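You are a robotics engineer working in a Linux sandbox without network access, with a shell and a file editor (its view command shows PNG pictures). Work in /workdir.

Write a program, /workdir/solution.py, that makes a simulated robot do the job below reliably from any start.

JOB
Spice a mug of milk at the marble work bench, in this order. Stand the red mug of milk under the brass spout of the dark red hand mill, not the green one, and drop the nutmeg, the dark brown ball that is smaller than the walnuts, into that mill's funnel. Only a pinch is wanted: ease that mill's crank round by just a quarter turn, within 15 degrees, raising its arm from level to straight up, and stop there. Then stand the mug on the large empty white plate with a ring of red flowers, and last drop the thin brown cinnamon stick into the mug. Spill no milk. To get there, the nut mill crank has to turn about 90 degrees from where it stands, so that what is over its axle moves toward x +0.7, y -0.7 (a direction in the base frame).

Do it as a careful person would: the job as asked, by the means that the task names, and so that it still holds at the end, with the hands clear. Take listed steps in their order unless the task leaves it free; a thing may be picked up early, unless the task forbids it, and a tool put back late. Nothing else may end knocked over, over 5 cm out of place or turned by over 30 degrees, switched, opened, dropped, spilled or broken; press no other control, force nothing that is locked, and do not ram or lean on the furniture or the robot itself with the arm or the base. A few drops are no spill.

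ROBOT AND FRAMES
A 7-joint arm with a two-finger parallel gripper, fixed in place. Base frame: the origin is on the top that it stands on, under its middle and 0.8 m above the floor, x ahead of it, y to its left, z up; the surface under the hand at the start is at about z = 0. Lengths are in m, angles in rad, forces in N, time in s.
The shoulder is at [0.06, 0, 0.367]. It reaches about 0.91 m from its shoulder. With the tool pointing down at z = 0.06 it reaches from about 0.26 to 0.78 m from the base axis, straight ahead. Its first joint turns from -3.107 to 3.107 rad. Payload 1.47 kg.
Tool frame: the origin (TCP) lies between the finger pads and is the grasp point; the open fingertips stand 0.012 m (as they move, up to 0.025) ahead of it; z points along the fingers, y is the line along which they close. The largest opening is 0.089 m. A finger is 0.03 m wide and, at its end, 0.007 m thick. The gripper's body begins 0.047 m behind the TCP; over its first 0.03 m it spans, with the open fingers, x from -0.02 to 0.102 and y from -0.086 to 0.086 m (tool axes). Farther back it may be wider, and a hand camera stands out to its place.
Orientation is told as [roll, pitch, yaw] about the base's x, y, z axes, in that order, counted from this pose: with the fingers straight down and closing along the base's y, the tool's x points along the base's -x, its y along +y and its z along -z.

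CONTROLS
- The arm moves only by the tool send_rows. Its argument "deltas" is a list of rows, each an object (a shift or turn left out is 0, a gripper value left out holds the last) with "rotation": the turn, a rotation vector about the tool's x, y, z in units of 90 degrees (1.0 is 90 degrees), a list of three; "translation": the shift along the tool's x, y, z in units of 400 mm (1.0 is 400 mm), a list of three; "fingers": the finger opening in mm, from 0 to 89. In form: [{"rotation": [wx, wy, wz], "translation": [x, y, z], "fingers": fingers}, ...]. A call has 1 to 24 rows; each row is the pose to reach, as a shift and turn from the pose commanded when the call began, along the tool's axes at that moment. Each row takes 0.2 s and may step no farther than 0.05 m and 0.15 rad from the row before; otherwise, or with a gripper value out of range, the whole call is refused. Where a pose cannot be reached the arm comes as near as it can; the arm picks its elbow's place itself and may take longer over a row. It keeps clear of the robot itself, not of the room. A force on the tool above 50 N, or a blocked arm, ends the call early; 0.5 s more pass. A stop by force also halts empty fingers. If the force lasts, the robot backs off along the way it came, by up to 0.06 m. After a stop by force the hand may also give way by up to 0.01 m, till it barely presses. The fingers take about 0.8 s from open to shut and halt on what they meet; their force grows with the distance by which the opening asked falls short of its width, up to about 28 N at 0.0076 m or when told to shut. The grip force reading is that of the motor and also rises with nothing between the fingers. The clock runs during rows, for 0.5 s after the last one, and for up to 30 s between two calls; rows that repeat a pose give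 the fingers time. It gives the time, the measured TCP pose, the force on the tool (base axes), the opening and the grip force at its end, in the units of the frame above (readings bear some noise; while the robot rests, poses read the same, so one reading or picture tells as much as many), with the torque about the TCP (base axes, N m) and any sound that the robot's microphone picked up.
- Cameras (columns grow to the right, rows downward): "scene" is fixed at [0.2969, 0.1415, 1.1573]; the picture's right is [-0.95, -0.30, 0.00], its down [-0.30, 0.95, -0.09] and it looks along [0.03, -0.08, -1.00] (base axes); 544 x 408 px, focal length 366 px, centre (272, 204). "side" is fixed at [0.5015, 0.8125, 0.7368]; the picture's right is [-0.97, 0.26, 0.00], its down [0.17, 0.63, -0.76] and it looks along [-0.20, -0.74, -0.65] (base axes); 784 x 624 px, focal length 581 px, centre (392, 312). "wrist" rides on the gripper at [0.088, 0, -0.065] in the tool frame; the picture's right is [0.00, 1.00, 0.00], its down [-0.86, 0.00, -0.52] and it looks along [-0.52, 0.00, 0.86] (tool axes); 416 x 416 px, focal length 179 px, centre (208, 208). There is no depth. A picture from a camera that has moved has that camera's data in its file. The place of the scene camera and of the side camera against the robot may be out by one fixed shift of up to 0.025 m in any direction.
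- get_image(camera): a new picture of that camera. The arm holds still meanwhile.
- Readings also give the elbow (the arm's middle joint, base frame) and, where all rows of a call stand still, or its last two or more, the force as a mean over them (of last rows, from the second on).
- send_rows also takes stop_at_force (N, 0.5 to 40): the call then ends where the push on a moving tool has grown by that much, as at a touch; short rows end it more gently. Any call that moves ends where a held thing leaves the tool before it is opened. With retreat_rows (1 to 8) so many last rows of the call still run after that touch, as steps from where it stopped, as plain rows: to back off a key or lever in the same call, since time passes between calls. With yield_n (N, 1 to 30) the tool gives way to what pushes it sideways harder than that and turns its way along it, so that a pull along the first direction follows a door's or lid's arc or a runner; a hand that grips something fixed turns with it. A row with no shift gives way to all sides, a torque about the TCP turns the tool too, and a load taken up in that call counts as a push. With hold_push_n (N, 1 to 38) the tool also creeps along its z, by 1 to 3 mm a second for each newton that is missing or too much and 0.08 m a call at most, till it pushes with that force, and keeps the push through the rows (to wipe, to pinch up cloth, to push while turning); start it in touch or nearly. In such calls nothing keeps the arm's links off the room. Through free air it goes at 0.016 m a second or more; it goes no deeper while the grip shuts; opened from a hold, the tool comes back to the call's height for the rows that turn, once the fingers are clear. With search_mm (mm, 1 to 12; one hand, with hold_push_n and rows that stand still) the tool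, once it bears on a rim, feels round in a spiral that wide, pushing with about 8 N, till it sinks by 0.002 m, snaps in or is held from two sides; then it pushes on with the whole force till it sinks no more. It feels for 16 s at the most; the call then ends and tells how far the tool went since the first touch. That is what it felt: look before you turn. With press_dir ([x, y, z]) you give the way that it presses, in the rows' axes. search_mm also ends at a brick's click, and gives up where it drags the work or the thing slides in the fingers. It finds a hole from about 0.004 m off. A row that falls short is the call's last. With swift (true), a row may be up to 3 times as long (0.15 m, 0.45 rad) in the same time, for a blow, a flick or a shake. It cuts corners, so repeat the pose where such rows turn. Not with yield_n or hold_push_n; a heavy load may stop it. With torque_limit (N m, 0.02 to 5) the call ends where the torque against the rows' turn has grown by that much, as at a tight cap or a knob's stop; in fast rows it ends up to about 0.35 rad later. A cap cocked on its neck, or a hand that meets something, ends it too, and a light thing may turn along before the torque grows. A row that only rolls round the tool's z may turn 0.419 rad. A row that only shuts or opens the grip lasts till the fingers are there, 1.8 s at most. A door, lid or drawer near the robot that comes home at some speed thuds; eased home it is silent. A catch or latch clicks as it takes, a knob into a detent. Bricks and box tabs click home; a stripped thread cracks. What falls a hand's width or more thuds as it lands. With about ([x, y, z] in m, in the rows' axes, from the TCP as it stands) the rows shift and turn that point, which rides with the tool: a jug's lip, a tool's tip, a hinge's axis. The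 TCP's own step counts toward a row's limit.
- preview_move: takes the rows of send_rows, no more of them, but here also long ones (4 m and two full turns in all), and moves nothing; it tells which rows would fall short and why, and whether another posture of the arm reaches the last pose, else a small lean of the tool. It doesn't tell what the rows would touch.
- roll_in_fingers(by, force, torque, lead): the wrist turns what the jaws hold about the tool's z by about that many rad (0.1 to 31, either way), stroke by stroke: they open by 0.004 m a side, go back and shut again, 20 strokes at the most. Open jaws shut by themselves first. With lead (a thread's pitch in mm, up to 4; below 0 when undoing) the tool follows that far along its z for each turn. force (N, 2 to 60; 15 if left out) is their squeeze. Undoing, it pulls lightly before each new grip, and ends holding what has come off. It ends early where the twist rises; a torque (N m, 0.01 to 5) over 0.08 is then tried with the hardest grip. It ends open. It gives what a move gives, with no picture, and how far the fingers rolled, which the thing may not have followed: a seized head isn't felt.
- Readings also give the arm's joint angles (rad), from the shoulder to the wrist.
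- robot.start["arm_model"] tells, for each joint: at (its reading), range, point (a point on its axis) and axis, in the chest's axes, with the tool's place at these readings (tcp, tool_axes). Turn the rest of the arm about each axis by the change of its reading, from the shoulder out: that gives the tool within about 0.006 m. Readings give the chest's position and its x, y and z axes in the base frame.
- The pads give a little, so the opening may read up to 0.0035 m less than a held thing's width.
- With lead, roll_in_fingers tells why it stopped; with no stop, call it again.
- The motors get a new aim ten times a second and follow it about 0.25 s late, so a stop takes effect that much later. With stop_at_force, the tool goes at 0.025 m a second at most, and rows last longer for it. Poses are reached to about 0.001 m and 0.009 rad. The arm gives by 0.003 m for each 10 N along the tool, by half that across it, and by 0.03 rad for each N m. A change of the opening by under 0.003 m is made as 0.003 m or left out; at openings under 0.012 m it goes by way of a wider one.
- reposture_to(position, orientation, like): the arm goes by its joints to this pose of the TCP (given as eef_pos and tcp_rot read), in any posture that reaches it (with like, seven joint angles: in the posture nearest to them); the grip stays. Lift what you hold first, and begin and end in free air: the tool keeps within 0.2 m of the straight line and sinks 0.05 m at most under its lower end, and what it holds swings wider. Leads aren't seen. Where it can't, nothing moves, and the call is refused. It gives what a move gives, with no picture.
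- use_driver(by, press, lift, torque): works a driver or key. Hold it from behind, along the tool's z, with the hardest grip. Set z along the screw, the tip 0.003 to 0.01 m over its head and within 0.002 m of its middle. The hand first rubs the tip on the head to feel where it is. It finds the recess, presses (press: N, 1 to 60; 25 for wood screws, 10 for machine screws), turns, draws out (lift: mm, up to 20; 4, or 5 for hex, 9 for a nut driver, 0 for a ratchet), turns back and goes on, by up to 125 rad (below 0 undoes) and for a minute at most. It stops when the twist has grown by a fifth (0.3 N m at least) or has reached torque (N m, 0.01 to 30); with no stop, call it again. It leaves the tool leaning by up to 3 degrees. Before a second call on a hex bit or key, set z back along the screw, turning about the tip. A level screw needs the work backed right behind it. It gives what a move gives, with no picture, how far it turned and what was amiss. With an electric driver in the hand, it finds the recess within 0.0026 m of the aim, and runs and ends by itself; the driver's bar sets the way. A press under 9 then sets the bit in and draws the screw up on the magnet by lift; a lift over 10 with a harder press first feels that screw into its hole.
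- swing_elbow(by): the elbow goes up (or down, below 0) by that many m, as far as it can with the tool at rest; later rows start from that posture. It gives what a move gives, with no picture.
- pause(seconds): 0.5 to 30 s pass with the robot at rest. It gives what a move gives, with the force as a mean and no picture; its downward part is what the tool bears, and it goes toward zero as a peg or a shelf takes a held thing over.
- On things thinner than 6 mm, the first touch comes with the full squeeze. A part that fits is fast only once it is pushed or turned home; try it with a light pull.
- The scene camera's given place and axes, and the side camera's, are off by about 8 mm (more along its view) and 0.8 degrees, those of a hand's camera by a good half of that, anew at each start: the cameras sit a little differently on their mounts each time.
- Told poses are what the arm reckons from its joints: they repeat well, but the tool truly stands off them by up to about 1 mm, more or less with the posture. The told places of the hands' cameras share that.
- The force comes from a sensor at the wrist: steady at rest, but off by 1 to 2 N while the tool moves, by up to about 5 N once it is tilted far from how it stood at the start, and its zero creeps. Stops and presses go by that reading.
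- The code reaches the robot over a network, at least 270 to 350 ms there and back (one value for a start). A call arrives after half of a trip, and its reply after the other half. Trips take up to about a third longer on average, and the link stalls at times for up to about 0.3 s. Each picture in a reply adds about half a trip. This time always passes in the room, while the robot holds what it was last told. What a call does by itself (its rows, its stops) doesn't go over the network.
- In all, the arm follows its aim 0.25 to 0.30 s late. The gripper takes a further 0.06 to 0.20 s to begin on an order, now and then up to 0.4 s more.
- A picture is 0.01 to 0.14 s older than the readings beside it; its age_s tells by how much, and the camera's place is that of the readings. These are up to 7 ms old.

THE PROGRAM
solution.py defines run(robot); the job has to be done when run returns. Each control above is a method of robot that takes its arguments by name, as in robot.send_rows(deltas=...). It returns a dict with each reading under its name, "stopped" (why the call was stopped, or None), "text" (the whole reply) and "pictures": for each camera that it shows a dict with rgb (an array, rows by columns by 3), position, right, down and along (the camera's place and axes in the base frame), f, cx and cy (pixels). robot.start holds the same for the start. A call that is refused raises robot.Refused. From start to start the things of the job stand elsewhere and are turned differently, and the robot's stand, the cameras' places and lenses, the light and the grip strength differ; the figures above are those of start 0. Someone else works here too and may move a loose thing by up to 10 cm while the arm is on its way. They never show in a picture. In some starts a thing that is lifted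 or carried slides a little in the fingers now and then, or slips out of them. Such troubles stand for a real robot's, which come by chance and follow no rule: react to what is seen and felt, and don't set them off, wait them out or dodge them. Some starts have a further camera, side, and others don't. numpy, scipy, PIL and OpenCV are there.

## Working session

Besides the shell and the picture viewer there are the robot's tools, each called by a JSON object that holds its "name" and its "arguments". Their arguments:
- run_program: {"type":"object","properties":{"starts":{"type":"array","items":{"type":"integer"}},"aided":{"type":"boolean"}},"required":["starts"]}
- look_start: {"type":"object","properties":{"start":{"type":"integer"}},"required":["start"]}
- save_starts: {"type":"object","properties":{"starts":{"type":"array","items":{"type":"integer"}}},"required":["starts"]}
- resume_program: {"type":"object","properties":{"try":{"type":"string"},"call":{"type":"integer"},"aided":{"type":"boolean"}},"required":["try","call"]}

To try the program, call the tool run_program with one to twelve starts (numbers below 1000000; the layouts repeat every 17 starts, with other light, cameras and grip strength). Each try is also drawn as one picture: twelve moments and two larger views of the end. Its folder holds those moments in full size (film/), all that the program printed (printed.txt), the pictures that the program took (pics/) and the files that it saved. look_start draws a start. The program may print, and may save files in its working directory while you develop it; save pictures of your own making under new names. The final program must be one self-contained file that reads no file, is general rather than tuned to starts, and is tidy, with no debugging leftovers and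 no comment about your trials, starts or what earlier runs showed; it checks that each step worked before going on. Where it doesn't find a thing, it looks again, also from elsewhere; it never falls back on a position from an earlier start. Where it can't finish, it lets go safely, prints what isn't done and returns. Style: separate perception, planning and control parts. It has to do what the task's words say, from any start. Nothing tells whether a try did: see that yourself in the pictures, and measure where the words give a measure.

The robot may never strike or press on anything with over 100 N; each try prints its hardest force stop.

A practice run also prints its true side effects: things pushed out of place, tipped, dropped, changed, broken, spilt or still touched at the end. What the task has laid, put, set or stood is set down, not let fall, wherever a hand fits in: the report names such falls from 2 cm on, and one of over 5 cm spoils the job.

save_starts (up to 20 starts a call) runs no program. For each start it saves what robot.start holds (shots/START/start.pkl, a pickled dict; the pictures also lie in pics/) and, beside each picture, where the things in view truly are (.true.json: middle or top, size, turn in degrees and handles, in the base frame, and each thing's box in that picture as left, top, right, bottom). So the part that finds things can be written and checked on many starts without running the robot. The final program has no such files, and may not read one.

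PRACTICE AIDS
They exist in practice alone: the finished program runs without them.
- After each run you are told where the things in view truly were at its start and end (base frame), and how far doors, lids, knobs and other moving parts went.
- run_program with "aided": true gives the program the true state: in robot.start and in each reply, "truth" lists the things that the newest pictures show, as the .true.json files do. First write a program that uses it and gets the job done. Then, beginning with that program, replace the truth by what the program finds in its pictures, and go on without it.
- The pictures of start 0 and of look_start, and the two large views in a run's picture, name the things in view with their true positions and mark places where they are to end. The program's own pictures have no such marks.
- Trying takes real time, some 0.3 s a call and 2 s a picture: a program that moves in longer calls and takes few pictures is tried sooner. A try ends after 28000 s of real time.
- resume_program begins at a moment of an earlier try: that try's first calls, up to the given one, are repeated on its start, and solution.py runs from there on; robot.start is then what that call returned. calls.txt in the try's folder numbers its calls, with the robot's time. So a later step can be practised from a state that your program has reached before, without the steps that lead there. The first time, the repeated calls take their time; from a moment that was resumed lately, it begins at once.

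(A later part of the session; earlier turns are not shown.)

```bash
cd /workdir; ls; wc -l src/*; cat src/30_world.py src/32_planner.py
```

```text
dev
pics
runs
shots
solution.py
src
start0
v
    15 src/00_head.py
   151 src/10_arm.py
   142 src/20_view.py
    99 src/22_relief.py
   331 src/24_find.py
    38 src/26_eyes.py
   116 src/30_world.py
   231 src/32_planner.py
   289 src/34_moves.py
    96 src/36_winding.py
    93 src/40_control.py
   461 src/50_job.py
  2062 total
# ---------------------------------------------------------------- planning: what has to be kept clear of

FAR = 9.0
# Boxes in the mill's frame: the wall, the shelf above it, and the row of tall things on both sides of the mill.
WALL_SIDE = [((-FAR, -FAR, -FAR), (-0.14, FAR, FAR)), ((-FAR, -FAR, 0.61), (0.05, FAR, FAR)),
             ((-FAR, -FAR, -FAR), (0.07, -0.14, 0.40)), ((-FAR, -FAR, -FAR), (0.12, -0.12, 0.12)),
             ((-FAR, 0.22, -FAR), (0.06, FAR, 0.295)), ((-FAR, 0.245, -FAR), (0.12, FAR, 0.18)),
             ((-FAR, 0.33, -FAR), (0.12, FAR, 0.32)), ((-FAR, 0.52, -FAR), (0.30, FAR, 0.35))]
MILL_RODS = [((0, 0, 0), (0, 0, 0.19), 0.022), ((0, -0.03, AXLE_HEIGHT), (0, 0.03, AXLE_HEIGHT), 0.038),
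             ((0, 0, AXLE_HEIGHT), (0, 0.085, AXLE_HEIGHT), 0.014), ((0.03, 0, 0.172), (0.098, 0, 0.146), 0.014),
             ((0.098, 0, 0.146), (0.103, 0, 0.134), 0.014)]
# Round things, as rods in the plane of (distance from the axis, height).
FUNNEL_SHAPE = [((0.026, 0.222), (0.049, FUNNEL_RIM), 0.002), ((0, FUNNEL_FLOOR), (0.028, FUNNEL_FLOOR), 0.002)]
MUG_SHAPE = [((0.033, 0), (0.038, 0.073), 0.002), ((0, 0.02), (0.015, 0.02), 0.02)]
PLATE_SHAPE = [((0, 0.004), (0.06, 0.004), 0.005), ((0.06, 0.006), (0.092, 0.019), 0.004)]
HANDLE_CURVE = [(0.04, 0.062), (0.058, 0.061), (0.066, 0.046), (0.060, 0.026), (0.04, 0.018)]
FOOTPRINT = {"mug": 0.07, "plate": 0.115, NUTMEG: 0.035, CINNAMON: 0.05}


def rods_distance(points, rods):
    out = np.inf
    for a, b, radius in rods:
        offset, along = points - a, np.subtract(b, a)
        offset -= np.clip(offset @ along / (along @ along), 0, 1)[:, None] * along
        out = np.minimum(out, np.sqrt(np.einsum("ij,ij->i", offset, offset)) - radius)
    return out


def round_distance(points, foot, shape):
    offset = points - foot
    return rods_distance(np.column_stack([np.hypot(offset[:, 0], offset[:, 1]), offset[:, 2]]), shape)


class World:
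    """The robot's stand, the wall side, the mill, the measured clutter and the loose things of the job."""

    LEVEL = 0.005

    def __init__(self):
        self.mill, self.crank, self.things = None, 0.0, {}
        self.grid = self.relief = self.field = None

    def set_relief(self, grid, relief):
        x, y = grid.local[..., 0], grid.local[..., 1]
        self.grid, self.field = grid, None
        self.relief = np.where((x < 0.17) & (y > -0.11) & (y < 0.09) | (x < 0.14) & (np.abs(y - 0.1) < 0.11), 0, relief)

    def place(self, name, thing):
        """Note where a loose thing is; from then on it no longer counts as clutter there."""
        self.things[name] = thing
        own = self.grid.near(thing.position, FOOTPRINT[name])
        if name == "mug" and thing.yaw is not None:
            own |= self.grid.near(thing.position + 0.06 * heading(thing.yaw), 0.035)
        if self.relief[own].any():
            self.relief[own], self.field = 0, None

    def distance(self, points, skip=()):
        """The distance of points from the nearest obstacle (0.1 at most), leaving out the named ones."""
        shape, points = points.shape[:-1], points.reshape(-1, 3)
        out = np.minimum(np.hypot(*(points - POLE)[:, :2].T) - POLE_RADIUS, 0.1)
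        if "bench" not in skip:
            out = np.minimum(out, points[:, 2])
        if self.mill is None:
            return np.minimum(out, np.inf if "clutter" in skip else points[:, 2] - 0.40).reshape(shape)
        local = self.mill.to_local(points)

        def lower(where, distances):
            if where.any():
                out[where] = np.minimum(out[where], distances(points[where], local[where]))

        lower(points[:, 2] < 0.21, lambda p, _: box_distance(p, STAND_LOW, STAND_HIGH))
        lower(points[:, 2] < STAND_LOW[2], lambda p, _: np.hypot(p[:, 0], p[:, 1]) - PEDESTAL_RADIUS)
        lower((points[:, 2] < 0.32) & ("clutter" not in skip), lambda p, _: self._clutter(p))
        for low, high in WALL_SIDE:
            lower(local[:, 0] < high[0] + 0.1, lambda _, p: box_distance(p, np.array(low), np.array(high)))
        lower((np.abs(local) < 0.24 + 0.15 * UP).all(1), lambda _, p: self._mill(p, skip))
        for name, thing in self.things.items():
            lower((np.abs(points - thing.position) < 0.19).all(1), lambda p, _: self._loose(p, name, skip))
        return out.reshape(shape)

    def _mill(self, local, skip):
        knob = knob_centre(np.array(self.crank))
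        crank = [((0, 0.09, AXLE_HEIGHT), (knob[0], 0.09, knob[2]), 0.006), (knob - [0, 0.03, 0], knob + [0, 0.025, 0], 0.012)]
        return np.min([rods_distance(local, MILL_RODS + ([] if "crank" in skip else crank)),
                       round_distance(local, np.zeros(3), FUNNEL_SHAPE),
                       box_distance(local, np.array([-0.075, -0.057, -FAR]), np.array([0.039, 0.057, 0.011]))], 0)

    def _loose(self, points, name, skip):
        position, yaw = self.things[name]
        if name == "plate":
            return np.inf if name in skip else round_distance(points, position, PLATE_SHAPE)
        if name == "mug":
            out = np.inf if name in skip else round_distance(points, position, MUG_SHAPE)
            if "handle" in skip:
                return out
            if yaw is None:
                return np.minimum(out, round_distance(points, position, [((0.055, 0.03), (0.055, 0.055), 0.012)]))
            curve = [position + r * heading(yaw) + z * UP for r, z in HANDLE_CURVE]
            return np.minimum(out, rods_distance(points, [(a, b, 0.007) for a, b in zip(curve, curve[1:])]))
        half = (name.length - name.width) / 2 * heading(yaw)
        return np.inf if name in skip else rods_distance(points, [(position - half, position + half, name.width / 2)])

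    def _clutter(self, points):
        if self.relief is None:
            return points[:, 2] - 0.2
        if self.field is None:
            heights = self.LEVEL * np.arange(56, dtype=np.float32)[:, None, None]
            squares = np.full((len(heights),) + self.grid.shape, 0.01, np.float32)
            for top in np.arange(0.01, self.relief.max() + 0.009, 0.01, dtype=np.float32):
                flat = cv2.distanceTransform(np.uint8(self.relief < top - 0.009), cv2.DIST_L2, 5) * self.grid.cell
                np.minimum(squares, np.minimum(flat, 1) ** 2 + np.maximum(heights - top, 0) ** 2, out=squares)
            self.field = np.sqrt(squares) - 0.001
        cells = np.column_stack([points[:, 2] / self.LEVEL, self.grid.index(points)])
        inside = np.clip(np.round(cells).astype(int), 0, np.array(self.field.shape) - 1)
        beyond = np.linalg.norm((cells - inside)[:, 1:], axis=1) * self.grid.cell
        return np.maximum(self.field[tuple(inside.T)], np.where(beyond > 0.01, beyond, -1))
# ---------------------------------------------------------------- planning: postures and ways

Leg = namedtuple("Leg", "positions axes hand skip")
Plan = namedtuple("Plan", "cost choice legs postures")
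JOINT_WEIGHTS = np.array([1.0, 1.0, 0.8, 0.8, 0.6, 0.6, 0.4])


def hand_shape(opening, load=NO_LOAD):
    """The hand's spheres with their safety margins, and those of what it holds."""
    body, fingers = hand_spheres(opening)
    return np.vstack([body + [0, 0, 0, 0.005], fingers + [0, 0, 0, 0.002], load])


def choices(*values):
    return np.array(list(itertools.product(*values)), float)


def make_leg(positions, axes, hand, skip=()):
    """A stretch of poses for each of many choices: positions (choices, poses, 3) and axes to match."""
    axes = axes[:, None] if axes.ndim == 3 else axes
    hand = np.broadcast_to(hand, (len(positions),) + hand.shape[-2:])[:, None]
    return Leg(positions, np.broadcast_to(axes, positions.shape + (3,)), hand, ("bench",) + tuple(skip))


def between(a, b, count):
    return a[:, None] + (b - a)[:, None] * np.linspace(0, 1, count)[:, None]


def unlike(plans, least):
    """The plans without those that begin in nearly the same posture as an earlier one."""
    kept = []
    for plan in plans:
        if all(np.abs(plan.postures[0] - other.postures[0]).max() > least for other in kept):
            kept.append(plan)
    return kept


def ancestry(parents, node):
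    """The nodes of a tree from its root to the given one."""
    way = [node]
    while parents[way[-1]] >= 0:
        way.append(parents[way[-1]])
    return way[::-1]


class Planner:
    """Finds which of many candidate movements the arm can make with room to spare, and free ways between postures."""

    def __init__(self, kinematics, world):
        self.kinematics, self.world, self.random = kinematics, world, np.random.default_rng(0)
        self.low, self.high = kinematics.low + 0.12, np.minimum(kinematics.high - 0.12, [9, 9, 9, 2.97, 9, 9, 9])

    def bearing(self, points):
        offset = points - self.kinematics.shoulder
        return np.arctan2(offset[..., 1], offset[..., 0])

    def past_pole(self, q):
        """Whether the hand has got behind the pole on the side from which the first joint can't follow it."""
        round_base = q[..., 0] + wrap(self.bearing(self.kinematics.pose(q)[0]) - q[..., 0])
        return np.abs(round_base - self.bearing(POLE) + np.pi) > np.pi

    def gap(self, spheres, skip=()):
        return (self.world.distance(spheres[..., :3], skip) - spheres[..., 3]).min(-1)

    def arm_gap(self, q, hand):
        """The room between the arm's links and the world, and between the arm and itself."""
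        links = self.kinematics.spheres(q, hand[..., hand.reshape(-1, *hand.shape[-2:])[0, :, 3] > 0.0125, :])
        out = self.gap(np.concatenate(links[1:6], -2)) - 0.01
        for inner, outer in ((links[:2], links[4:]), (links[2:4], links[6:])):
            a, b = np.concatenate(inner, -2)[..., :, None, :], np.concatenate(outer, -2)[..., None, :, :]
            apart = np.sqrt(sum((a[..., i] - b[..., i]) ** 2 for i in range(3))) - a[..., 3] - b[..., 3]
            out = np.minimum(out, apart.min((-1, -2)) - 0.004)
        return out

    def search(self, now, script, candidates, costs, starts=None, enough=8, rounds=8):
        """Plans for the candidates that can be followed, cheapest first.

        `script` turns candidates into legs. The first pose is reached in a posture of the planner's choice
        (or in the one from `starts`), and the rest as the robot's rows would move on from there.
        """
        order, plans = np.argsort(costs)[:np.isfinite(costs).sum()], []
        for chunk in [order[i:i + 200] for i in range(0, min(len(order), 3000), 200)]:
            legs = script(candidates[chunk])
            room = np.min([self.gap(placed(l.hand, l.positions, l.axes), l.skip).min(1) for l in legs], 0)
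            extra = costs[chunk] + 60 * np.maximum(0.02 - room, 0)
            free = np.flatnonzero(room > 0)
            free = free[np.argsort(extra[free])]
            for some in [free[i:i + 60] for i in range(0, len(free), 60)]:
                if starts is None:
                    some, q = self._first_postures(now, some, legs[0])
                else:
                    q = starts[chunk[some]]
                for k, cost, postures in self._followed(q, some, legs):
                    cost += extra[k] + (np.linalg.norm((postures[0] - now) * JOINT_WEIGHTS) if starts is None else 0)
                    own = [Leg(l.positions[k], l.axes[k], l.hand[k], l.skip) for l in legs]
                    plans.append(Plan(cost, candidates[chunk[k]], own, postures))
                rounds -= 1
                if len(plans) >= enough or not rounds:
                    return sorted(plans, key=lambda plan: plan.cost)
        return sorted(plans, key=lambda plan: plan.cost)

    def _first_postures(self, now, some, leg):
        seeds = max(8, 240 // len(some))
        position, axes = leg.positions[some, :1], leg.axes[some, :1]
        offset = position - self.kinematics.shoulder
        q = self.random.uniform([-0.7, -0.4, -0.8, 1.0, -2.6, -0.6, -2.8], [0.7, 0.9, 0.8, 2.6, 2.6, 2.8, 2.8], (len(some), seeds, 7))
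        q[..., 0] = wrap(q[..., 0] + np.arctan2(offset[..., 1], offset[..., 0]))
        q[:, 0], q[:, 1, 1:], q[:, 2, 1:6] = now, now[1:], [0.2, 0.0, 1.8, 0.0, 1.6]
        q, reached = self.kinematics.solve(q, position, axes, 22, 0.06)
        rounded = np.column_stack([np.repeat(some, seeds), np.round(q.reshape(-1, 7) / 0.5)])[reached.ravel()]
        distinct = np.unique(rounded, axis=0, return_index=True)[1]
        return rounded[distinct, 0].astype(int), q[reached][distinct]

    def step(self, before, position, axes):
        """The postures in which a row from the postures `before` ends, and whether that goes smoothly and within the limits."""
        q, reached = self.kinematics.solve(before, position, axes, 3)
        return q, reached & (np.abs(q - before).max(1) < 0.45) & ((q > self.low - 0.06) & (q < self.high + 0.04)).all(1)

    def _followed(self, q, some, legs):
        """(candidate, cost, postures) for those of the postures q from which the legs can be followed."""
        path, cost = q[:, None], np.zeros(len(q))
        room = np.full(len(q), np.inf)
        for leg in legs:
            if not len(some):
                return []
            fine, first = np.ones(len(some), bool), path.shape[1]
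            for k in range(leg.positions.shape[1]):
                q, reached = self.step(path[:, -1], leg.positions[some, k], leg.axes[some, k])
                fine &= reached
                path = np.concatenate([path, q[:, None]], 1)
            path, some, room = path[fine], some[fine], room[fine]
            if len(some):
                room = np.minimum(room, self.arm_gap(path[:, first:], leg.hand[some]).min(1))
            path, some, room = path[room > 0], some[room > 0], room[room > 0]
        if not len(some):
            return []
        squeeze = np.maximum(self.low + 0.3 - path, 0) + np.maximum(path - self.high + 0.3, 0)
        elbow = self.kinematics.frames(path)[3][0][..., 2].min(1)
        steps = np.abs(np.diff(path, axis=1)).max(2)
        cost = (8 * squeeze.max(1).sum(1) + 40 * np.maximum(0.035 - room, 0) + 8 * np.maximum(0.5 - elbow, 0)
                + 0.2 * steps.sum(1) + 8 * np.maximum(steps.max(1) - 0.2, 0) + 8 * self.past_pole(path[:, 0]))
        return zip(some, cost, path[:, 1:])

    def room(self, q, hand):
        return np.minimum(self.arm_gap(q, hand) + 0.015, self.gap(placed(hand, *self.kinematics.pose(q))))

    def route(self, start, goal, hand):
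        """Postures to pass on a free way, straight in the joints from each to the next; None if there is none."""
        ends = np.array([start, goal])
        tight = np.minimum(self.room(ends, hand) - 0.003, 0.03)

        def free(q, margin):
            wanted = (tight + 0.05 * np.abs(q[..., None, :] - ends).max(-1)).min(-1)
            return self.room(q, hand) > np.minimum(wanted, margin)

        def passable(a, b, margin=0.03):
            return free(np.linspace(a, b, 2 + int(np.abs(a - b).max() / 0.04)), margin).all()

        if passable(start, goal):
            return [goal]
        position, axes = self.kinematics.pose(ends)
        shifts = np.array([[h * UP - back * axes[i][:, 2] for i in (0, 1)] for h in (0.04, 0.1, 0.18, 0.28) for back in (0, 0.06)])
        raised, reached = self.kinematics.solve(np.broadcast_to(ends, (len(shifts), 2, 7)), position + shifts, axes, 10)
        anchors = np.vstack([ends, raised[reached]])
        for count, spread in ((150, 0.35), (400, 0.8)):
            nodes = np.vstack([anchors[2:], self._scattered(anchors, count, spread)])
            way = self._lazy_search(np.vstack([ends, nodes[self.room(nodes, hand) > 0.03]]), passable)
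            if way:
                return way
        way = self._meeting_trees(ends, lambda q: free(q, 0.022))
        stops = [0]
        while way and stops[-1] < len(way) - 1:
            here = stops[-1]
            stops.append(next((i for i in range(len(way) - 1, here + 1, -1) if passable(way[here], way[i], 0.02)), here + 1))
        return way and [way[i] for i in stops[1:]]

    def _scattered(self, anchors, count, spread):
        a, b = anchors[self.random.integers(len(anchors), size=(2, count))]
        return np.clip(a + (b - a) * self.random.random((count, 1)) + self.random.normal(0, spread, (count, 7)), self.low, self.high)

    def _meeting_trees(self, ends, free):
        """Grow a tree of postures from either end, each in turn toward the other's newest, until they meet."""
        nodes, parents, sides, newest = ends, np.array([-1, -1]), np.arange(2), ends[1:]
        for side in np.arange(120) % 2:
            own, met = np.flatnonzero(sides == side), len(nodes) - len(newest)
            aims = np.vstack([newest, self._scattered(nodes[own], 20, 0.5), self._scattered(ends, 20, 0.9)])
            tips = own[cdist(aims * JOINT_WEIGHTS, nodes[own] * JOINT_WEIGHTS).argmin(1)]
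            offsets = aims - nodes[tips]
            spans = np.abs(offsets).max(1) + 1e-9
            shares = np.minimum(0.06 * np.arange(1, 25) / spans[:, None], 1)
            steps = np.cumprod(free(nodes[tips, None] + shares[..., None] * offsets[:, None]), 1).sum(1)
            for i in np.flatnonzero((0.06 * steps >= spans)[:len(newest)]):
                halves = [ancestry(parents, tips[i]), ancestry(parents, met + i)][::1 - 2 * side]
                return list(nodes[halves[0] + halves[1][::-1]])
            grown = np.flatnonzero(steps > 1)
            newest = nodes[tips[grown]] + shares[grown, steps[grown] - 1, None] * offsets[grown]
            nodes, parents, sides = np.vstack([nodes, newest]), np.append(parents, tips[grown]), np.append(sides, 0 * grown + side)
            newest = newest[-25:]
        return None

    @staticmethod
    def _lazy_search(nodes, free):
        lengths = cdist(nodes * JOINT_WEIGHTS, nodes * JOINT_WEIGHTS)
        lengths, checked = lengths + 0.1 * lengths ** 2 + 0.3, set()
        lengths[0, 1] = lengths[1, 0] = 0
        for _ in range(150):
            before = csgraph.dijkstra(sparse.csr_matrix(lengths), indices=1, return_predecessors=True)[1]
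            way = [0]
            for _ in nodes:
                if before[way[-1]] >= 0:
                    way.append(before[way[-1]])
            if way[-1] != 1:
                return None
            for edge in zip(way, way[1:]):
                if edge not in checked and not free(*nodes[list(edge)]):
                    lengths[edge] = lengths[edge[::-1]] = 0
                    break
                checked.add(edge)
            else:
                return list(nodes[way[1:]])
        return None

    def pieces(self, start, goal):
        """A straight way in the joints, cut so that the tool goes nearly straight, and never dips, in each piece."""
        for count in range(1, 9):
            stops = np.linspace(start, goal, count + 1)
            way = self.kinematics.pose(np.linspace(stops[:-1], stops[1:], 12))[0]
            strays = max(rods_distance(w, [(w[0], w[-1] + 1e-6, 0)]).max() for w in np.swapaxes(way, 0, 1))
            if strays < 0.12 and (way[..., 2].min(0) > np.minimum(way[0, :, 2], way[-1, :, 2]) - 0.025).all():
                break
        return stops[1:]
```

```bash
cd /workdir; cat src/50_job.py src/40_control.py
```

```text
# ---------------------------------------------------------------- the job

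QUARTER_TURN, CRANK_TOLERANCE = np.pi / 2, np.radians(7)
SPOUT_TOLERANCE, PLATE_TOLERANCE = 0.015, 0.026
MUG_LEAST_WIDTH, MUG_SAG_LIMIT = 0.066, 0.013
MugHold = namedtuple("MugHold", "lean handle home unladen")


def called(name):
    return getattr(name, "name", name)


def apart(a, b):
    return np.linalg.norm((a - b)[:2])


class Job:
    """The steps of the job. Each looks before it acts, checks its result, and can be begun again after trouble."""

    def __init__(self, robot):
        self.arm, self.world = Arm(robot), World()
        self.kinematics = Kinematics(robot.start)
        self.eyes, self.planner = Eyes(robot.start, self.kinematics), Planner(self.kinematics, self.world)
        self.held, self.mug = None, None
        self.sure = set()  # the things that have been seen since they were last handled or there was trouble

    # ---- getting about and looking

    def load(self):
        if self.mug:
            return mug_load(self.mug.lean, self.mug.handle)
        return small_load(self.held) if self.held else NO_LOAD

    def try_to_go(self, plans):
        """Bring the arm to the start of the first of the plans that it can get to, and return that plan."""
        for plan in plans[:5]:
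            way = self.planner.route(self.arm.q, plan.postures[0], hand_shape(self.arm.width, self.load()))
            if way is None:
                continue
            try:
                for posture in way:
                    for q in self.planner.pieces(self.arm.q, posture):
                        if np.abs(q - self.arm.q).max() > 0.01:
                            self.arm.reposture(q, *self.kinematics.pose(q))
            except Refusal:
                continue
            return plan
        return None

    def go(self, plans, what):
        plan = self.try_to_go(plans)
        if not plan:
            raise Trouble(f"no free way to {what}")
        return plan

    def see(self, masked=None):
        """A view from the hand; what it holds counts as unseen, unless other spheres are to be masked."""
        return self.eyes.view(self.arm.picture("wrist"), self.arm.q, self.arm.width, self.load() if masked is None else masked)

    def look_at(self, target, distance, **wishes):
        """A view of a target from a pose planned for it, or None if there is no such pose."""
        plans = plan_look(self.planner, self.arm.q, self.eyes.camera, target, distance, load=self.load(), **wishes)
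        return self.see() if self.try_to_go(plans) else None

    def floor_at(self, position):
        plate = self.world.things.get("plate")
        return PLATE_FLOOR if plate and apart(plate.position, position) < 0.06 else 0.0

    def note(self, name, thing):
        last = self.world.things.get(name)
        if name == "mug" and last and last.yaw is not None and apart(last.position, thing.position) < 0.012:
            thing = thing._replace(yaw=last.yaw)
        self.world.place(name, thing)
        self.sure.add(name)
        return thing

    def spot(self, name, view, near, reach):
        """Find a thing in a view, on the bench or on the plate, and note its place."""
        thing = view and self.eyes.find(name, [view], near, reach, self.floor_at(near))
        if thing and name != "plate" and self.floor_at(thing.position) != self.floor_at(near):
            thing = self.eyes.find(name, [view], thing.position, 0.03, self.floor_at(thing.position))
        return thing and self.note(name, thing)

    def locate(self, name):
        """Look for a thing from above: where it was last, from elsewhere, and then all over the bench."""
        last, aims = self.world.things.get(name), survey_aims(self.planner, self.world.mill, self.arm.q, (0.2, 0.42, 0.62))
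        tries = [(aim, 0.36, 0.26, None) for aim in aims]
        if last:
            tries.sort(key=lambda t: apart(t[0], last.position))
            yaw = self.planner.bearing(last.position)
            tries[:0] = [(last.position, 0.27, 0.15, None), (last.position, 0.36, 0.26, yaw + 1.2), (last.position, 0.36, 0.26, yaw - 1.2)]
        for aim, distance, reach, yaw in tries:
            thing = self.spot(name, self.look_at(aim, distance, yaw=yaw, tilts=(0.15, 0.45, 0.7)), aim, reach)
            if thing and (distance > 0.3 or apart(thing.position, aim) > 0.06):
                thing = self.spot(name, self.look_at(thing.position, 0.27), thing.position, 0.05) or thing
            if thing:
                return thing
        raise Trouble(f"the {called(name)} is nowhere to be seen")

    def known(self, name):
        return self.world.things[name] if name in self.sure else self.locate(name)

    def survey(self):
        """Find the mill, then look over the bench in front of it from all round."""
        views = list(self.eyes.first)
        mill = spot_mill(views)
        for angle in () if mill else np.linspace(-2.6, 2.6, 7):
            views += filter(None, [self.look_at(0.5 * heading(angle) + 0.15 * UP, 0.55, tilts=(0.45, 0.7), yaw=angle)])
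        self.world.mill = mill = mill or spot_mill(views)
        if not mill:
            raise Trouble("the red mill is nowhere to be seen")
        views = []
        for i, aim in enumerate(survey_aims(self.planner, mill, self.arm.q)):
            yaw = self.planner.bearing(aim) + (-0.7, 0.0, 0.7, 0.0)[i % 4]
            views += filter(None, [self.look_at(aim, 0.47, tilts=(0.1, 0.3), yaw=yaw)])
        if not self.eyes.calibrate(views):
            print("The hand camera could not be calibrated; its told place is used.")
        mill = fit_mill(views, mill)
        if not mill:
            self.world.mill, self.eyes.first = None, self.eyes.first[:1] + views[::2]
            raise Trouble("the red mill's outline does not fit the pictures")
        self.world.mill, grid = mill, bench_grid(mill, 0.003)
        self.world.set_relief(grid, measure_relief(views, grid))
        for name in LOOSE:
            thing = self.eyes.find(name, views, mill.to_base([0.45, -0.05, 0.0]), 0.45)
            if thing:
                self.note(name, thing)

    # ---- the mug

    def mug_with_handle(self):
        """The mug's place and the direction of its handle, which may take looks from several sides."""
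        mug, views = self.known("mug"), []
        for yaw in self.planner.bearing(mug.position) + np.array([1.2, -1.2, 0.0, np.pi]):
            if mug.yaw is None:
                views += filter(None, [self.look_at(mug.position, 0.27, yaw=yaw, tilts=(0.15, 0.45, 0.7))])
                mug = mug._replace(yaw=mug_handle(views, mug.position))
        if mug.yaw is None:
            raise Trouble("the mug's handle is not to be seen")
        return self.note("mug", mug)

    def take_mug(self, goal):
        """Take the mug so that it can go to a goal. Returns the winding way there if there is no plain one."""
        for _ in range(4):
            mug = self.mug_with_handle()
            plan = (self.try_to_go(plan_mug_grasp(self.planner, self.arm.q, mug, goal))
                    or self.go(plan_winding(self.planner, mug, goal), "take the mug"))
            seen = self.eyes.mug_shift(self.see(), mug.position)
            self.sure.discard("mug")
            if seen is not None:
                break
        else:
            raise Trouble("the mug is not where it was seen")
        leg = plan.legs[0]
        sideways = leg.axes[0][:, 1] * (seen @ leg.axes[0][:, 1])
        way = leg.positions + sideways + 0.3 * (seen - sideways)
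        self.arm.follow(way[1:2], leg.axes[1:2], speed=0.1)
        touched, unladen = self.arm.feel(way[-1], 6, leg.axes[-1]), self.arm.upward_force
        if touched or not MUG_LEAST_WIDTH < self.arm.grip(0) < 0.084:
            self.world.things["mug"] = mug._replace(yaw=None)
            raise Trouble("the fingers did not get round the mug")
        self.mug = MugHold(plan.choice[1], mug.yaw - plan.choice[0], mug.position, unladen)
        return plan.legs[1:]

    def carry_plan(self, goal):
        plans = plan_mug_carry(self.planner, self.arm.q[None], [0.0], self.mug.lean, [self.mug.handle], self.mug.home[2], goal)
        if not plans:
            raise Trouble("no free way for the mug")
        return plans[0].legs

    def mug_hangs(self):
        """Whether the fingers are round the mug and bear its weight."""
        if self.arm.upward_force > self.mug.unladen - 1.0:
            self.arm.rest()
        return self.arm.width > MUG_LEAST_WIDTH and self.arm.upward_force <= self.mug.unladen - 1.0

    def mug_foot(self):
        """Where the mug's foot is if the mug still sits in the hand as it was taken."""
        return self.arm.position - mug_grip(np.zeros(3), tool_angles(self.arm.axes)[0])

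    def note_mug(self):
        """Put the world's mug under the place where the hand holds it."""
        foot = self.mug_foot() * [1, 1, 0]
        self.world.things["mug"] = Thing(foot + self.floor_at(foot) * UP, tool_angles(self.arm.axes)[0] + self.mug.handle)
        return self.world.things["mug"]

    def mug_can_stand(self):
        foot, plate = self.note_mug().position, self.world.things.get("plate")
        if plate and apart(foot, plate.position) < PLATE_TOLERANCE:
            return True
        return under_spout(self.world, foot) or standing_room(self.planner, foot, tool_angles(self.arm.axes)[0], self.mug.lean)

    def carry(self, positions, axes):
        """Carry the mug a few centimetres at a time, feeling its weight and looking at it after each stretch.

        A mug that has slid in the fingers is held higher by as much, and stood down at the first free place.
        """
        raised = 0.0
        for way, turning in self.arm.stretches(positions, axes, 0.07, 0.5, 0.48):
            self.arm.move(way + raised * UP, turning)
            hangs, sag = self.mug_hangs(), mug_sag(self.see(NO_LOAD), self.mug_foot())
            if hangs and sag < MUG_SAG_LIMIT:
                continue
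            if self.arm.width > MUG_LEAST_WIDTH and not self.mug_can_stand():
                self.arm.follow([way[-1] + max(sag, raised) * UP], speed=0.05)
                raised = max(sag, raised)
                if self.mug_hangs():
                    continue
            self.set_mug_down()
            raise Trouble("the mug has slid in the fingers")

    def set_mug_down(self):
        """Lower the mug until it bears on what is under it, let go, and draw the hand back."""
        standing = self.note_mug().position[2] + MUG_GRIP_HEIGHT
        for _ in range(4 if self.mug_hangs() else 0):
            before = self.arm.position[2]
            touched = self.arm.feel(np.append(self.arm.position[:2], standing - 0.014), 3.5)
            if not touched or self.arm.position[2] < standing + 0.003 or before - self.arm.position[2] < 0.0015:
                break
        self.arm.grip(OPEN)
        self.mug = None
        self.arm.follow([self.arm.position - 0.09 * self.arm.axes[:, 2] + 0.004 * UP], speed=0.1)

    def bring_mug(self, goal, winding=(), check_goal=None):
        """Stand the held mug at a goal. `check_goal` is asked for the goal's latest place when the mug is over it."""
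        for _ in range(3):
            legs, winding = winding or self.carry_plan(goal), ()
            for leg in legs[:2]:
                self.carry(leg.positions, leg.axes)
            shift = (check_goal() if check_goal else goal) - goal
            if np.linalg.norm(shift) < 0.015:
                break
            goal = goal + shift
        else:
            raise Trouble("the mug's place keeps changing")
        if check_goal:
            self.carry(leg.positions[-1:] + shift, leg.axes[-1:])
        if under_spout(self.world, goal) and legs[2:]:
            down, way_in, _ = legs[2:]
            if self.arm.feel(down.positions[-1], 3.5):
                self.set_mug_down()
                raise Trouble("the mug has slid in the fingers")
            self.carry(way_in.positions, way_in.axes)
        self.set_mug_down()

    def mug_to_mill(self):
        goal = self.world.mill.to_base(SPOUT + [0.002, 0, 0])
        if apart(self.known("mug").position, goal) > SPOUT_TOLERANCE:
            self.bring_mug(goal, self.take_mug(goal))
        if apart(self.known("mug").position, goal) > SPOUT_TOLERANCE:
            raise Trouble("the mug does not stand under the spout")

    def plate_under_mug(self):
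        plate = self.spot("plate", self.see(), self.world.things["plate"].position, 0.13)
        if not plate:
            raise Trouble("the plate is not where it was seen")
        return mug_place_on(self.world, plate)

    def mug_to_plate(self):
        plate = self.known("plate")
        if apart(self.known("mug").position, plate.position) > PLATE_TOLERANCE:
            goal = mug_place_on(self.world, plate)
            self.bring_mug(goal, self.take_mug(goal), self.plate_under_mug)
        mug = self.known("mug")
        plate = self.spot("plate", self.see(), mug.position, 0.13) or self.locate("plate")
        if apart(mug.position, plate.position) > PLATE_TOLERANCE:
            raise Trouble("the mug does not stand in the middle of the plate")

    # ---- the small things

    def pick(self, kind, spot):
        """Take up a small thing that is to go to a spot."""
        for _ in range(4):
            planned = self.known(kind)
            plan = self.go(plan_pick(self.planner, self.arm.q, kind, planned, spot), f"take the {kind.name}")
            self.sure.discard(kind)
            thing = self.spot(kind, self.see(), planned.position, 0.13)
            turned = thing and slender(kind) and abs(np.sin(thing.yaw - planned.yaw)) > 0.2
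            if thing and not turned and np.linalg.norm(thing.position - planned.position) < 0.008:
                break
        else:
            raise Trouble(f"the {kind.name} is not where it was seen")
        axes = plan.legs[1].axes[0]
        grip = pick_pose(kind, thing, axes)
        self.arm.follow([grip - 0.026 * axes[:, 2]], [axes], speed=0.1, opening=pick_opening(kind))
        self.arm.feel(grip + 0.007 * axes[:, 2], 3, axes)
        if self.arm.position[2] > grip[2] + 0.004:
            raise Trouble(f"the hand touched something on its way to the {kind.name}")
        self.arm.follow([self.arm.position - (tip_reach(kind.width) - tip_reach(pick_opening(kind))) * axes[:, 2]])
        if not self.arm.pinch(pinch_opening(kind)) or self.arm.width > min(kind.length, 1.4 * kind.width) + 0.004:
            raise Trouble(f"the fingers did not close on the {kind.name}")
        self.held = hold_of(kind, thing, self.arm.position, self.arm.axes)
        self.sure.discard(kind)
        self.take_along([grip + 0.01 * UP, grip - 0.10 * axes[:, 2]], [axes, axes], 0.1)

    def take_along(self, positions, axes, speed):
        self.arm.follow(positions, axes, speed=speed)
        if self.arm.squeeze < 3:
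            raise Trouble(f"the {self.held.kind.name} has slipped out")

    def bring_over(self, spot, what):
        """Carry the held thing to above a spot; returns the legs that lead down to it and back up."""
        plans = plan_delivery(self.planner, self.arm.q[None], [0.0], [self.held], spot)
        if plans:
            across, down, up = plans[0].legs
            self.take_along(across.positions, across.axes, 0.2)
            return down, up
        plan = self.try_to_go(plan_drop(self.planner, self.arm.q, self.held, spot))
        if not plan:
            self.put_back()
            raise Trouble(f"no free way to {what}")
        return plan.legs

    def let_drop(self, down, up):
        self.take_along(down.positions, down.axes, 0.1)
        self.arm.grip(self.held.kind.width + 0.016)
        del self.world.things[self.held.kind]
        self.held = None
        self.arm.follow(up.positions, up.axes, speed=0.12)
        self.arm.grip(OPEN)

    def check_no_stray(self, kind, near):
        """Make sure that a thing that was dropped has not landed beside its vessel."""
        if self.spot(kind, self.look_at(near, 0.3), near, 0.16):
            raise Trouble(f"the {kind.name} has landed outside")

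    def nutmeg_to_funnel(self):
        mill = self.world.mill
        mouth = mill.to_base([0, 0, FUNNEL_FLOOR + 0.028])
        if not self.held:
            self.pick(NUTMEG, mouth)
        legs = self.bring_over(mouth, "the funnel")
        empty = self.see()
        self.let_drop(*legs)
        if not funnel_filled(empty, self.see(), mill):
            print("The nutmeg does not show in the funnel; looking round the mill.")
            self.check_no_stray(NUTMEG, mill.to_base([0.2, 0, 0]))

    def mug_is_below(self):
        """Whether the mug is still in its place under the hand. Where the fingers hide it, the plate round it tells."""
        view, mug, plate = self.see(), self.world.things["mug"], self.world.things["plate"]
        seen = self.eyes.find("mug", [view], mug.position, 0.13, mug.position[2])
        if seen:
            return apart(seen.position, mug.position) < 0.012
        seen = self.eyes.find("plate", [view], plate.position, 0.13)
        return seen and apart(seen.position, plate.position) < 0.02

    def cinnamon_to_mug(self):
        mug, mouth = self.known("mug"), (MUG_HEIGHT + 0.004) * UP
        if not self.held:
            self.pick(CINNAMON, mug.position + mouth)
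        legs = self.bring_over(mug.position + mouth, "the mug's mouth")
        if not self.mug_is_below():
            mug = self.locate("mug")
            legs = self.bring_over(mug.position + mouth, "the mug's mouth")
        self.let_drop(*legs)
        self.check_no_stray(CINNAMON, mug.position)

    def check_end(self):
        self.sure.discard("mug")
        self.spot("mug", self.see(), self.world.things["mug"].position, 0.13)
        self.mug_to_plate()

    # ---- the crank

    def read_crank(self):
        """Look at the crank and note its angle; if it can't be made out, look from elsewhere."""
        mill = self.world.mill
        for yaw in (None, mill.yaw + np.pi + 0.6, mill.yaw + np.pi - 0.4):
            view = self.see() if yaw is None else self.look_at(mill.to_base(knob_centre(np.array(0.8))), 0.27, tilts=(0.45, 0.7), yaw=yaw)
            angle = view and crank_angle([view], mill)
            if angle is not None:
                self.world.crank = angle
                return angle
        raise Trouble("the crank is not to be seen")

    def turn_crank(self):
        self.sure.discard("mug")
        self.mug_to_mill()
        for _ in range(3):
            start = self.world.crank
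            plan = self.go(plan_crank(self.planner, self.arm.q, self.world.mill, start, QUARTER_TURN), "the crank")
            if abs(self.read_crank() - QUARTER_TURN) < CRANK_TOLERANCE:
                return
            if abs(self.world.crank - start) < 0.1 and np.abs(self.arm.q - plan.postures[0]).max() < 0.5:
                break
        else:
            raise Trouble("the crank's arm is not where it was seen")
        way_in, arc, way_out = plan.legs
        self.arm.follow(way_in.positions[1:2], way_in.axes[1:2], speed=0.06, opening=CRANK_OPENING)
        if self.arm.feel(way_in.positions[-1], 6, way_in.axes[-1]) or not 0.015 < self.arm.grip(0) < 0.028:
            raise Trouble("the fingers did not close on the crank's knob")
        self.arm.follow(arc.positions, arc.axes, speed=0.045, spin=0.4)
        self.world.crank = QUARTER_TURN
        self.arm.grip(CRANK_OPENING)
        self.arm.follow(way_out.positions, way_out.axes, speed=0.1)
        self.arm.grip(OPEN)
        if abs(self.read_crank() - QUARTER_TURN) > CRANK_TOLERANCE:
            raise Trouble("the crank's arm is not upright")

    # ---- after trouble

    def recover(self):
        """Put the mug back or let go of it, keep a small thing that is still held, and draw the hand into free air."""
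        self.sure.clear()
        if self.mug and self.mug_hangs():
            try:
                return self.bring_mug(self.mug.home)
            except Trouble:
                pass
        if self.mug:
            return self.set_mug_down()
        if self.held and self.arm.squeeze < 3:
            self.world.things[self.held.kind] = Thing(self.arm.position * [1, 1, 0], 0.0)
            self.held = None
        if not self.held and self.arm.squeeze > 3 and self.arm.width > 0.002:
            self.arm.grip(min(OPEN, self.arm.width + 0.025))
        if self.planner.room(self.arm.q, hand_shape(self.arm.width)) < 0.02:
            self.arm.follow([self.arm.position - 0.08 * self.arm.axes[:, 2]], speed=0.08)
        if not self.held:
            self.arm.grip(OPEN)

    def put_back(self):
        """Lay a small thing that is still in the hand down where it was found, or else straight below."""
        kind, home = self.held.kind, self.held.home
        plan = self.try_to_go(same_wrist_first(plan_pick(self.planner, self.arm.q, kind, home), self.arm.q))
        if plan:
            self.arm.follow(plan.legs[1].positions[:-1], plan.legs[1].axes[:-1], speed=0.1)
        for _ in range(5):
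            if self.arm.feel(self.arm.position - 0.1 * UP, 3):
                break
        self.arm.grip(pick_opening(kind))
        self.world.things[kind], self.held = home._replace(position=self.arm.position * [1, 1, 0] + kind.width / 2 * UP), None
        self.arm.follow([self.arm.position - 0.1 * self.arm.axes[:, 2]], speed=0.1)

    def attempt(self, step):
        for _ in range(6):
            try:
                step()
                return True
            except Trouble as trouble:
                print(f"Trouble: {trouble}.")
            try:
                self.recover()
            except Trouble as trouble:
                print(f"Trouble in drawing back: {trouble}.")
        return False


def run(robot):
    job = Job(robot)
    steps = [("find the things", job.survey), ("stand the mug under the spout", job.mug_to_mill),
             ("drop the nutmeg into the funnel", job.nutmeg_to_funnel), ("turn the crank by a quarter turn", job.turn_crank),
             ("stand the mug on the plate", job.mug_to_plate), ("drop the cinnamon stick into the mug", job.cinnamon_to_mug),
             ("leave the mug standing on the plate", job.check_end)]
    for i, (_, step) in enumerate(steps):
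        if not job.attempt(step):
            job.attempt(lambda: job.held and job.put_back())
            print("Not done: " + "; ".join(name for name, _ in steps[i:]) + ".")
            return
    print("The job is done.")
# ---------------------------------------------------------------- control

class Trouble(Exception):
    """A step did not go as planned; the job sorts itself out and tries it again."""


class Refusal(Trouble):
    """The robot would not make a move, and has not moved."""


class Arm:
    """Sends the movements to the robot and keeps its latest readings."""

    def __init__(self, robot):
        self.robot = robot
        self._note(robot.start)

    def _note(self, reply):
        self.q, self.position = np.array(reply["joint angles"]), np.array(reply["eef_pos"])
        self.axes = Rotation.from_euler("xyz", reply["tcp_rot"]).as_matrix() @ DOWN
        self.width, self.squeeze = reply["width"], reply["grasp_force"]
        self.upward_force = (reply.get("mean force") or reply["ft_force"])[2]
        return reply.get("stopped")

    def _call(self, control, **arguments):
        try:
            return self._note(getattr(self.robot, control)(**arguments))
        except self.robot.Refused as refusal:
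            raise Refusal(f"the robot refused a move ({refusal})") from None

    def _rows(self, positions, axes, opening, **options):
        shifts = (positions - self.position) @ self.axes / 0.4
        turns = rotation_between(self.axes, axes) @ self.axes / (np.pi / 2)
        fingers = {} if opening is None else {"fingers": 1000 * opening}
        return self._call("send_rows", deltas=[{"translation": s.tolist(), "rotation": t.tolist(), **fingers}
                                               for s, t in zip(shifts, turns)], **options)

    def reposture(self, q, position, axes):
        stopped = self._call("reposture_to", position=position.tolist(), like=q.tolist(),
                             orientation=Rotation.from_matrix(axes @ DOWN).as_euler("xyz").tolist())
        if stopped or np.linalg.norm(position - self.position) > 0.01:
            raise Trouble(f"the arm did not arrive ({stopped})")

    def stretches(self, positions, axes, speed, spin, longest):
        """A way from here through poses, cut into stretches of rows that ease in and out and last about `longest`."""
        positions = np.vstack([self.position, positions])
        axes = np.broadcast_to(self.axes, (len(positions), 3, 3)) if axes is None else np.vstack([[self.axes], axes])
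        seconds = np.maximum(np.linalg.norm(np.diff(positions, axis=0), axis=1) / speed,
                             np.linalg.norm(rotation_between(axes[:-1], axes[1:]), axis=1) / spin)
        clock = np.append(0, np.cumsum(seconds + 1e-4))
        turning = Slerp(clock, Rotation.from_matrix(axes))
        stops = np.linspace(0, clock[-1], 2 + int(clock[-1] / longest))
        for begin, end in zip(stops, stops[1:]):
            share = np.linspace(0, 1, 2 + int(1.5 * (end - begin) / 0.2))[1:]
            times = np.minimum(begin + (end - begin) * share ** 2 * (3 - 2 * share), clock[-1])
            yield np.column_stack([np.interp(times, clock, p) for p in positions.T]), turning(times).as_matrix()

    def move(self, positions, axes, opening=None):
        stopped = self._rows(positions, axes, opening)
        if stopped or np.linalg.norm(positions[-1] - self.position) > 0.008:
            raise Trouble(f"the arm did not get through ({stopped})")

    def follow(self, positions, axes=None, speed=0.2, spin=0.6, opening=None):
        """Go through poses (or places, without turning) at no more than the speeds given."""
        for stretch in self.stretches(positions, axes, speed, spin, 3.1):
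            self.move(*stretch, opening)

    def feel(self, position, force, axes=None):
        """Creep straight to a place, ever more slowly; True if something was touched on the way."""
        share = np.linspace(0, 1, min(25, 4 + int(np.linalg.norm(position - self.position) / 0.004)))[1:, None]
        way = self.position + (position - self.position) * share * (1.8 - 0.8 * share)
        axes = np.broadcast_to(self.axes if axes is None else axes, (len(way), 3, 3))
        stopped = self._rows(way, axes, None, stop_at_force=force)
        if not stopped and np.linalg.norm(position - self.position) > 0.006:
            raise Trouble("the arm fell short")
        return bool(stopped)

    def grip(self, opening):
        self._rows(self.position[None], self.axes[None], opening)
        return self.width

    def pinch(self, first):
        """Close on a brittle thing step by step, no further than it takes to hold it; True if it is held."""
        for opening in np.arange(first, max(first - 0.01, 0.002), -0.0031):
            if self.grip(opening) > opening + 0.001 and self.squeeze > 8:
                return True
        return False

    def rest(self):
        self._call("pause", seconds=0.5)

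    def picture(self, camera):
        return self.robot.get_image(camera=camera)["pictures"][camera]
```

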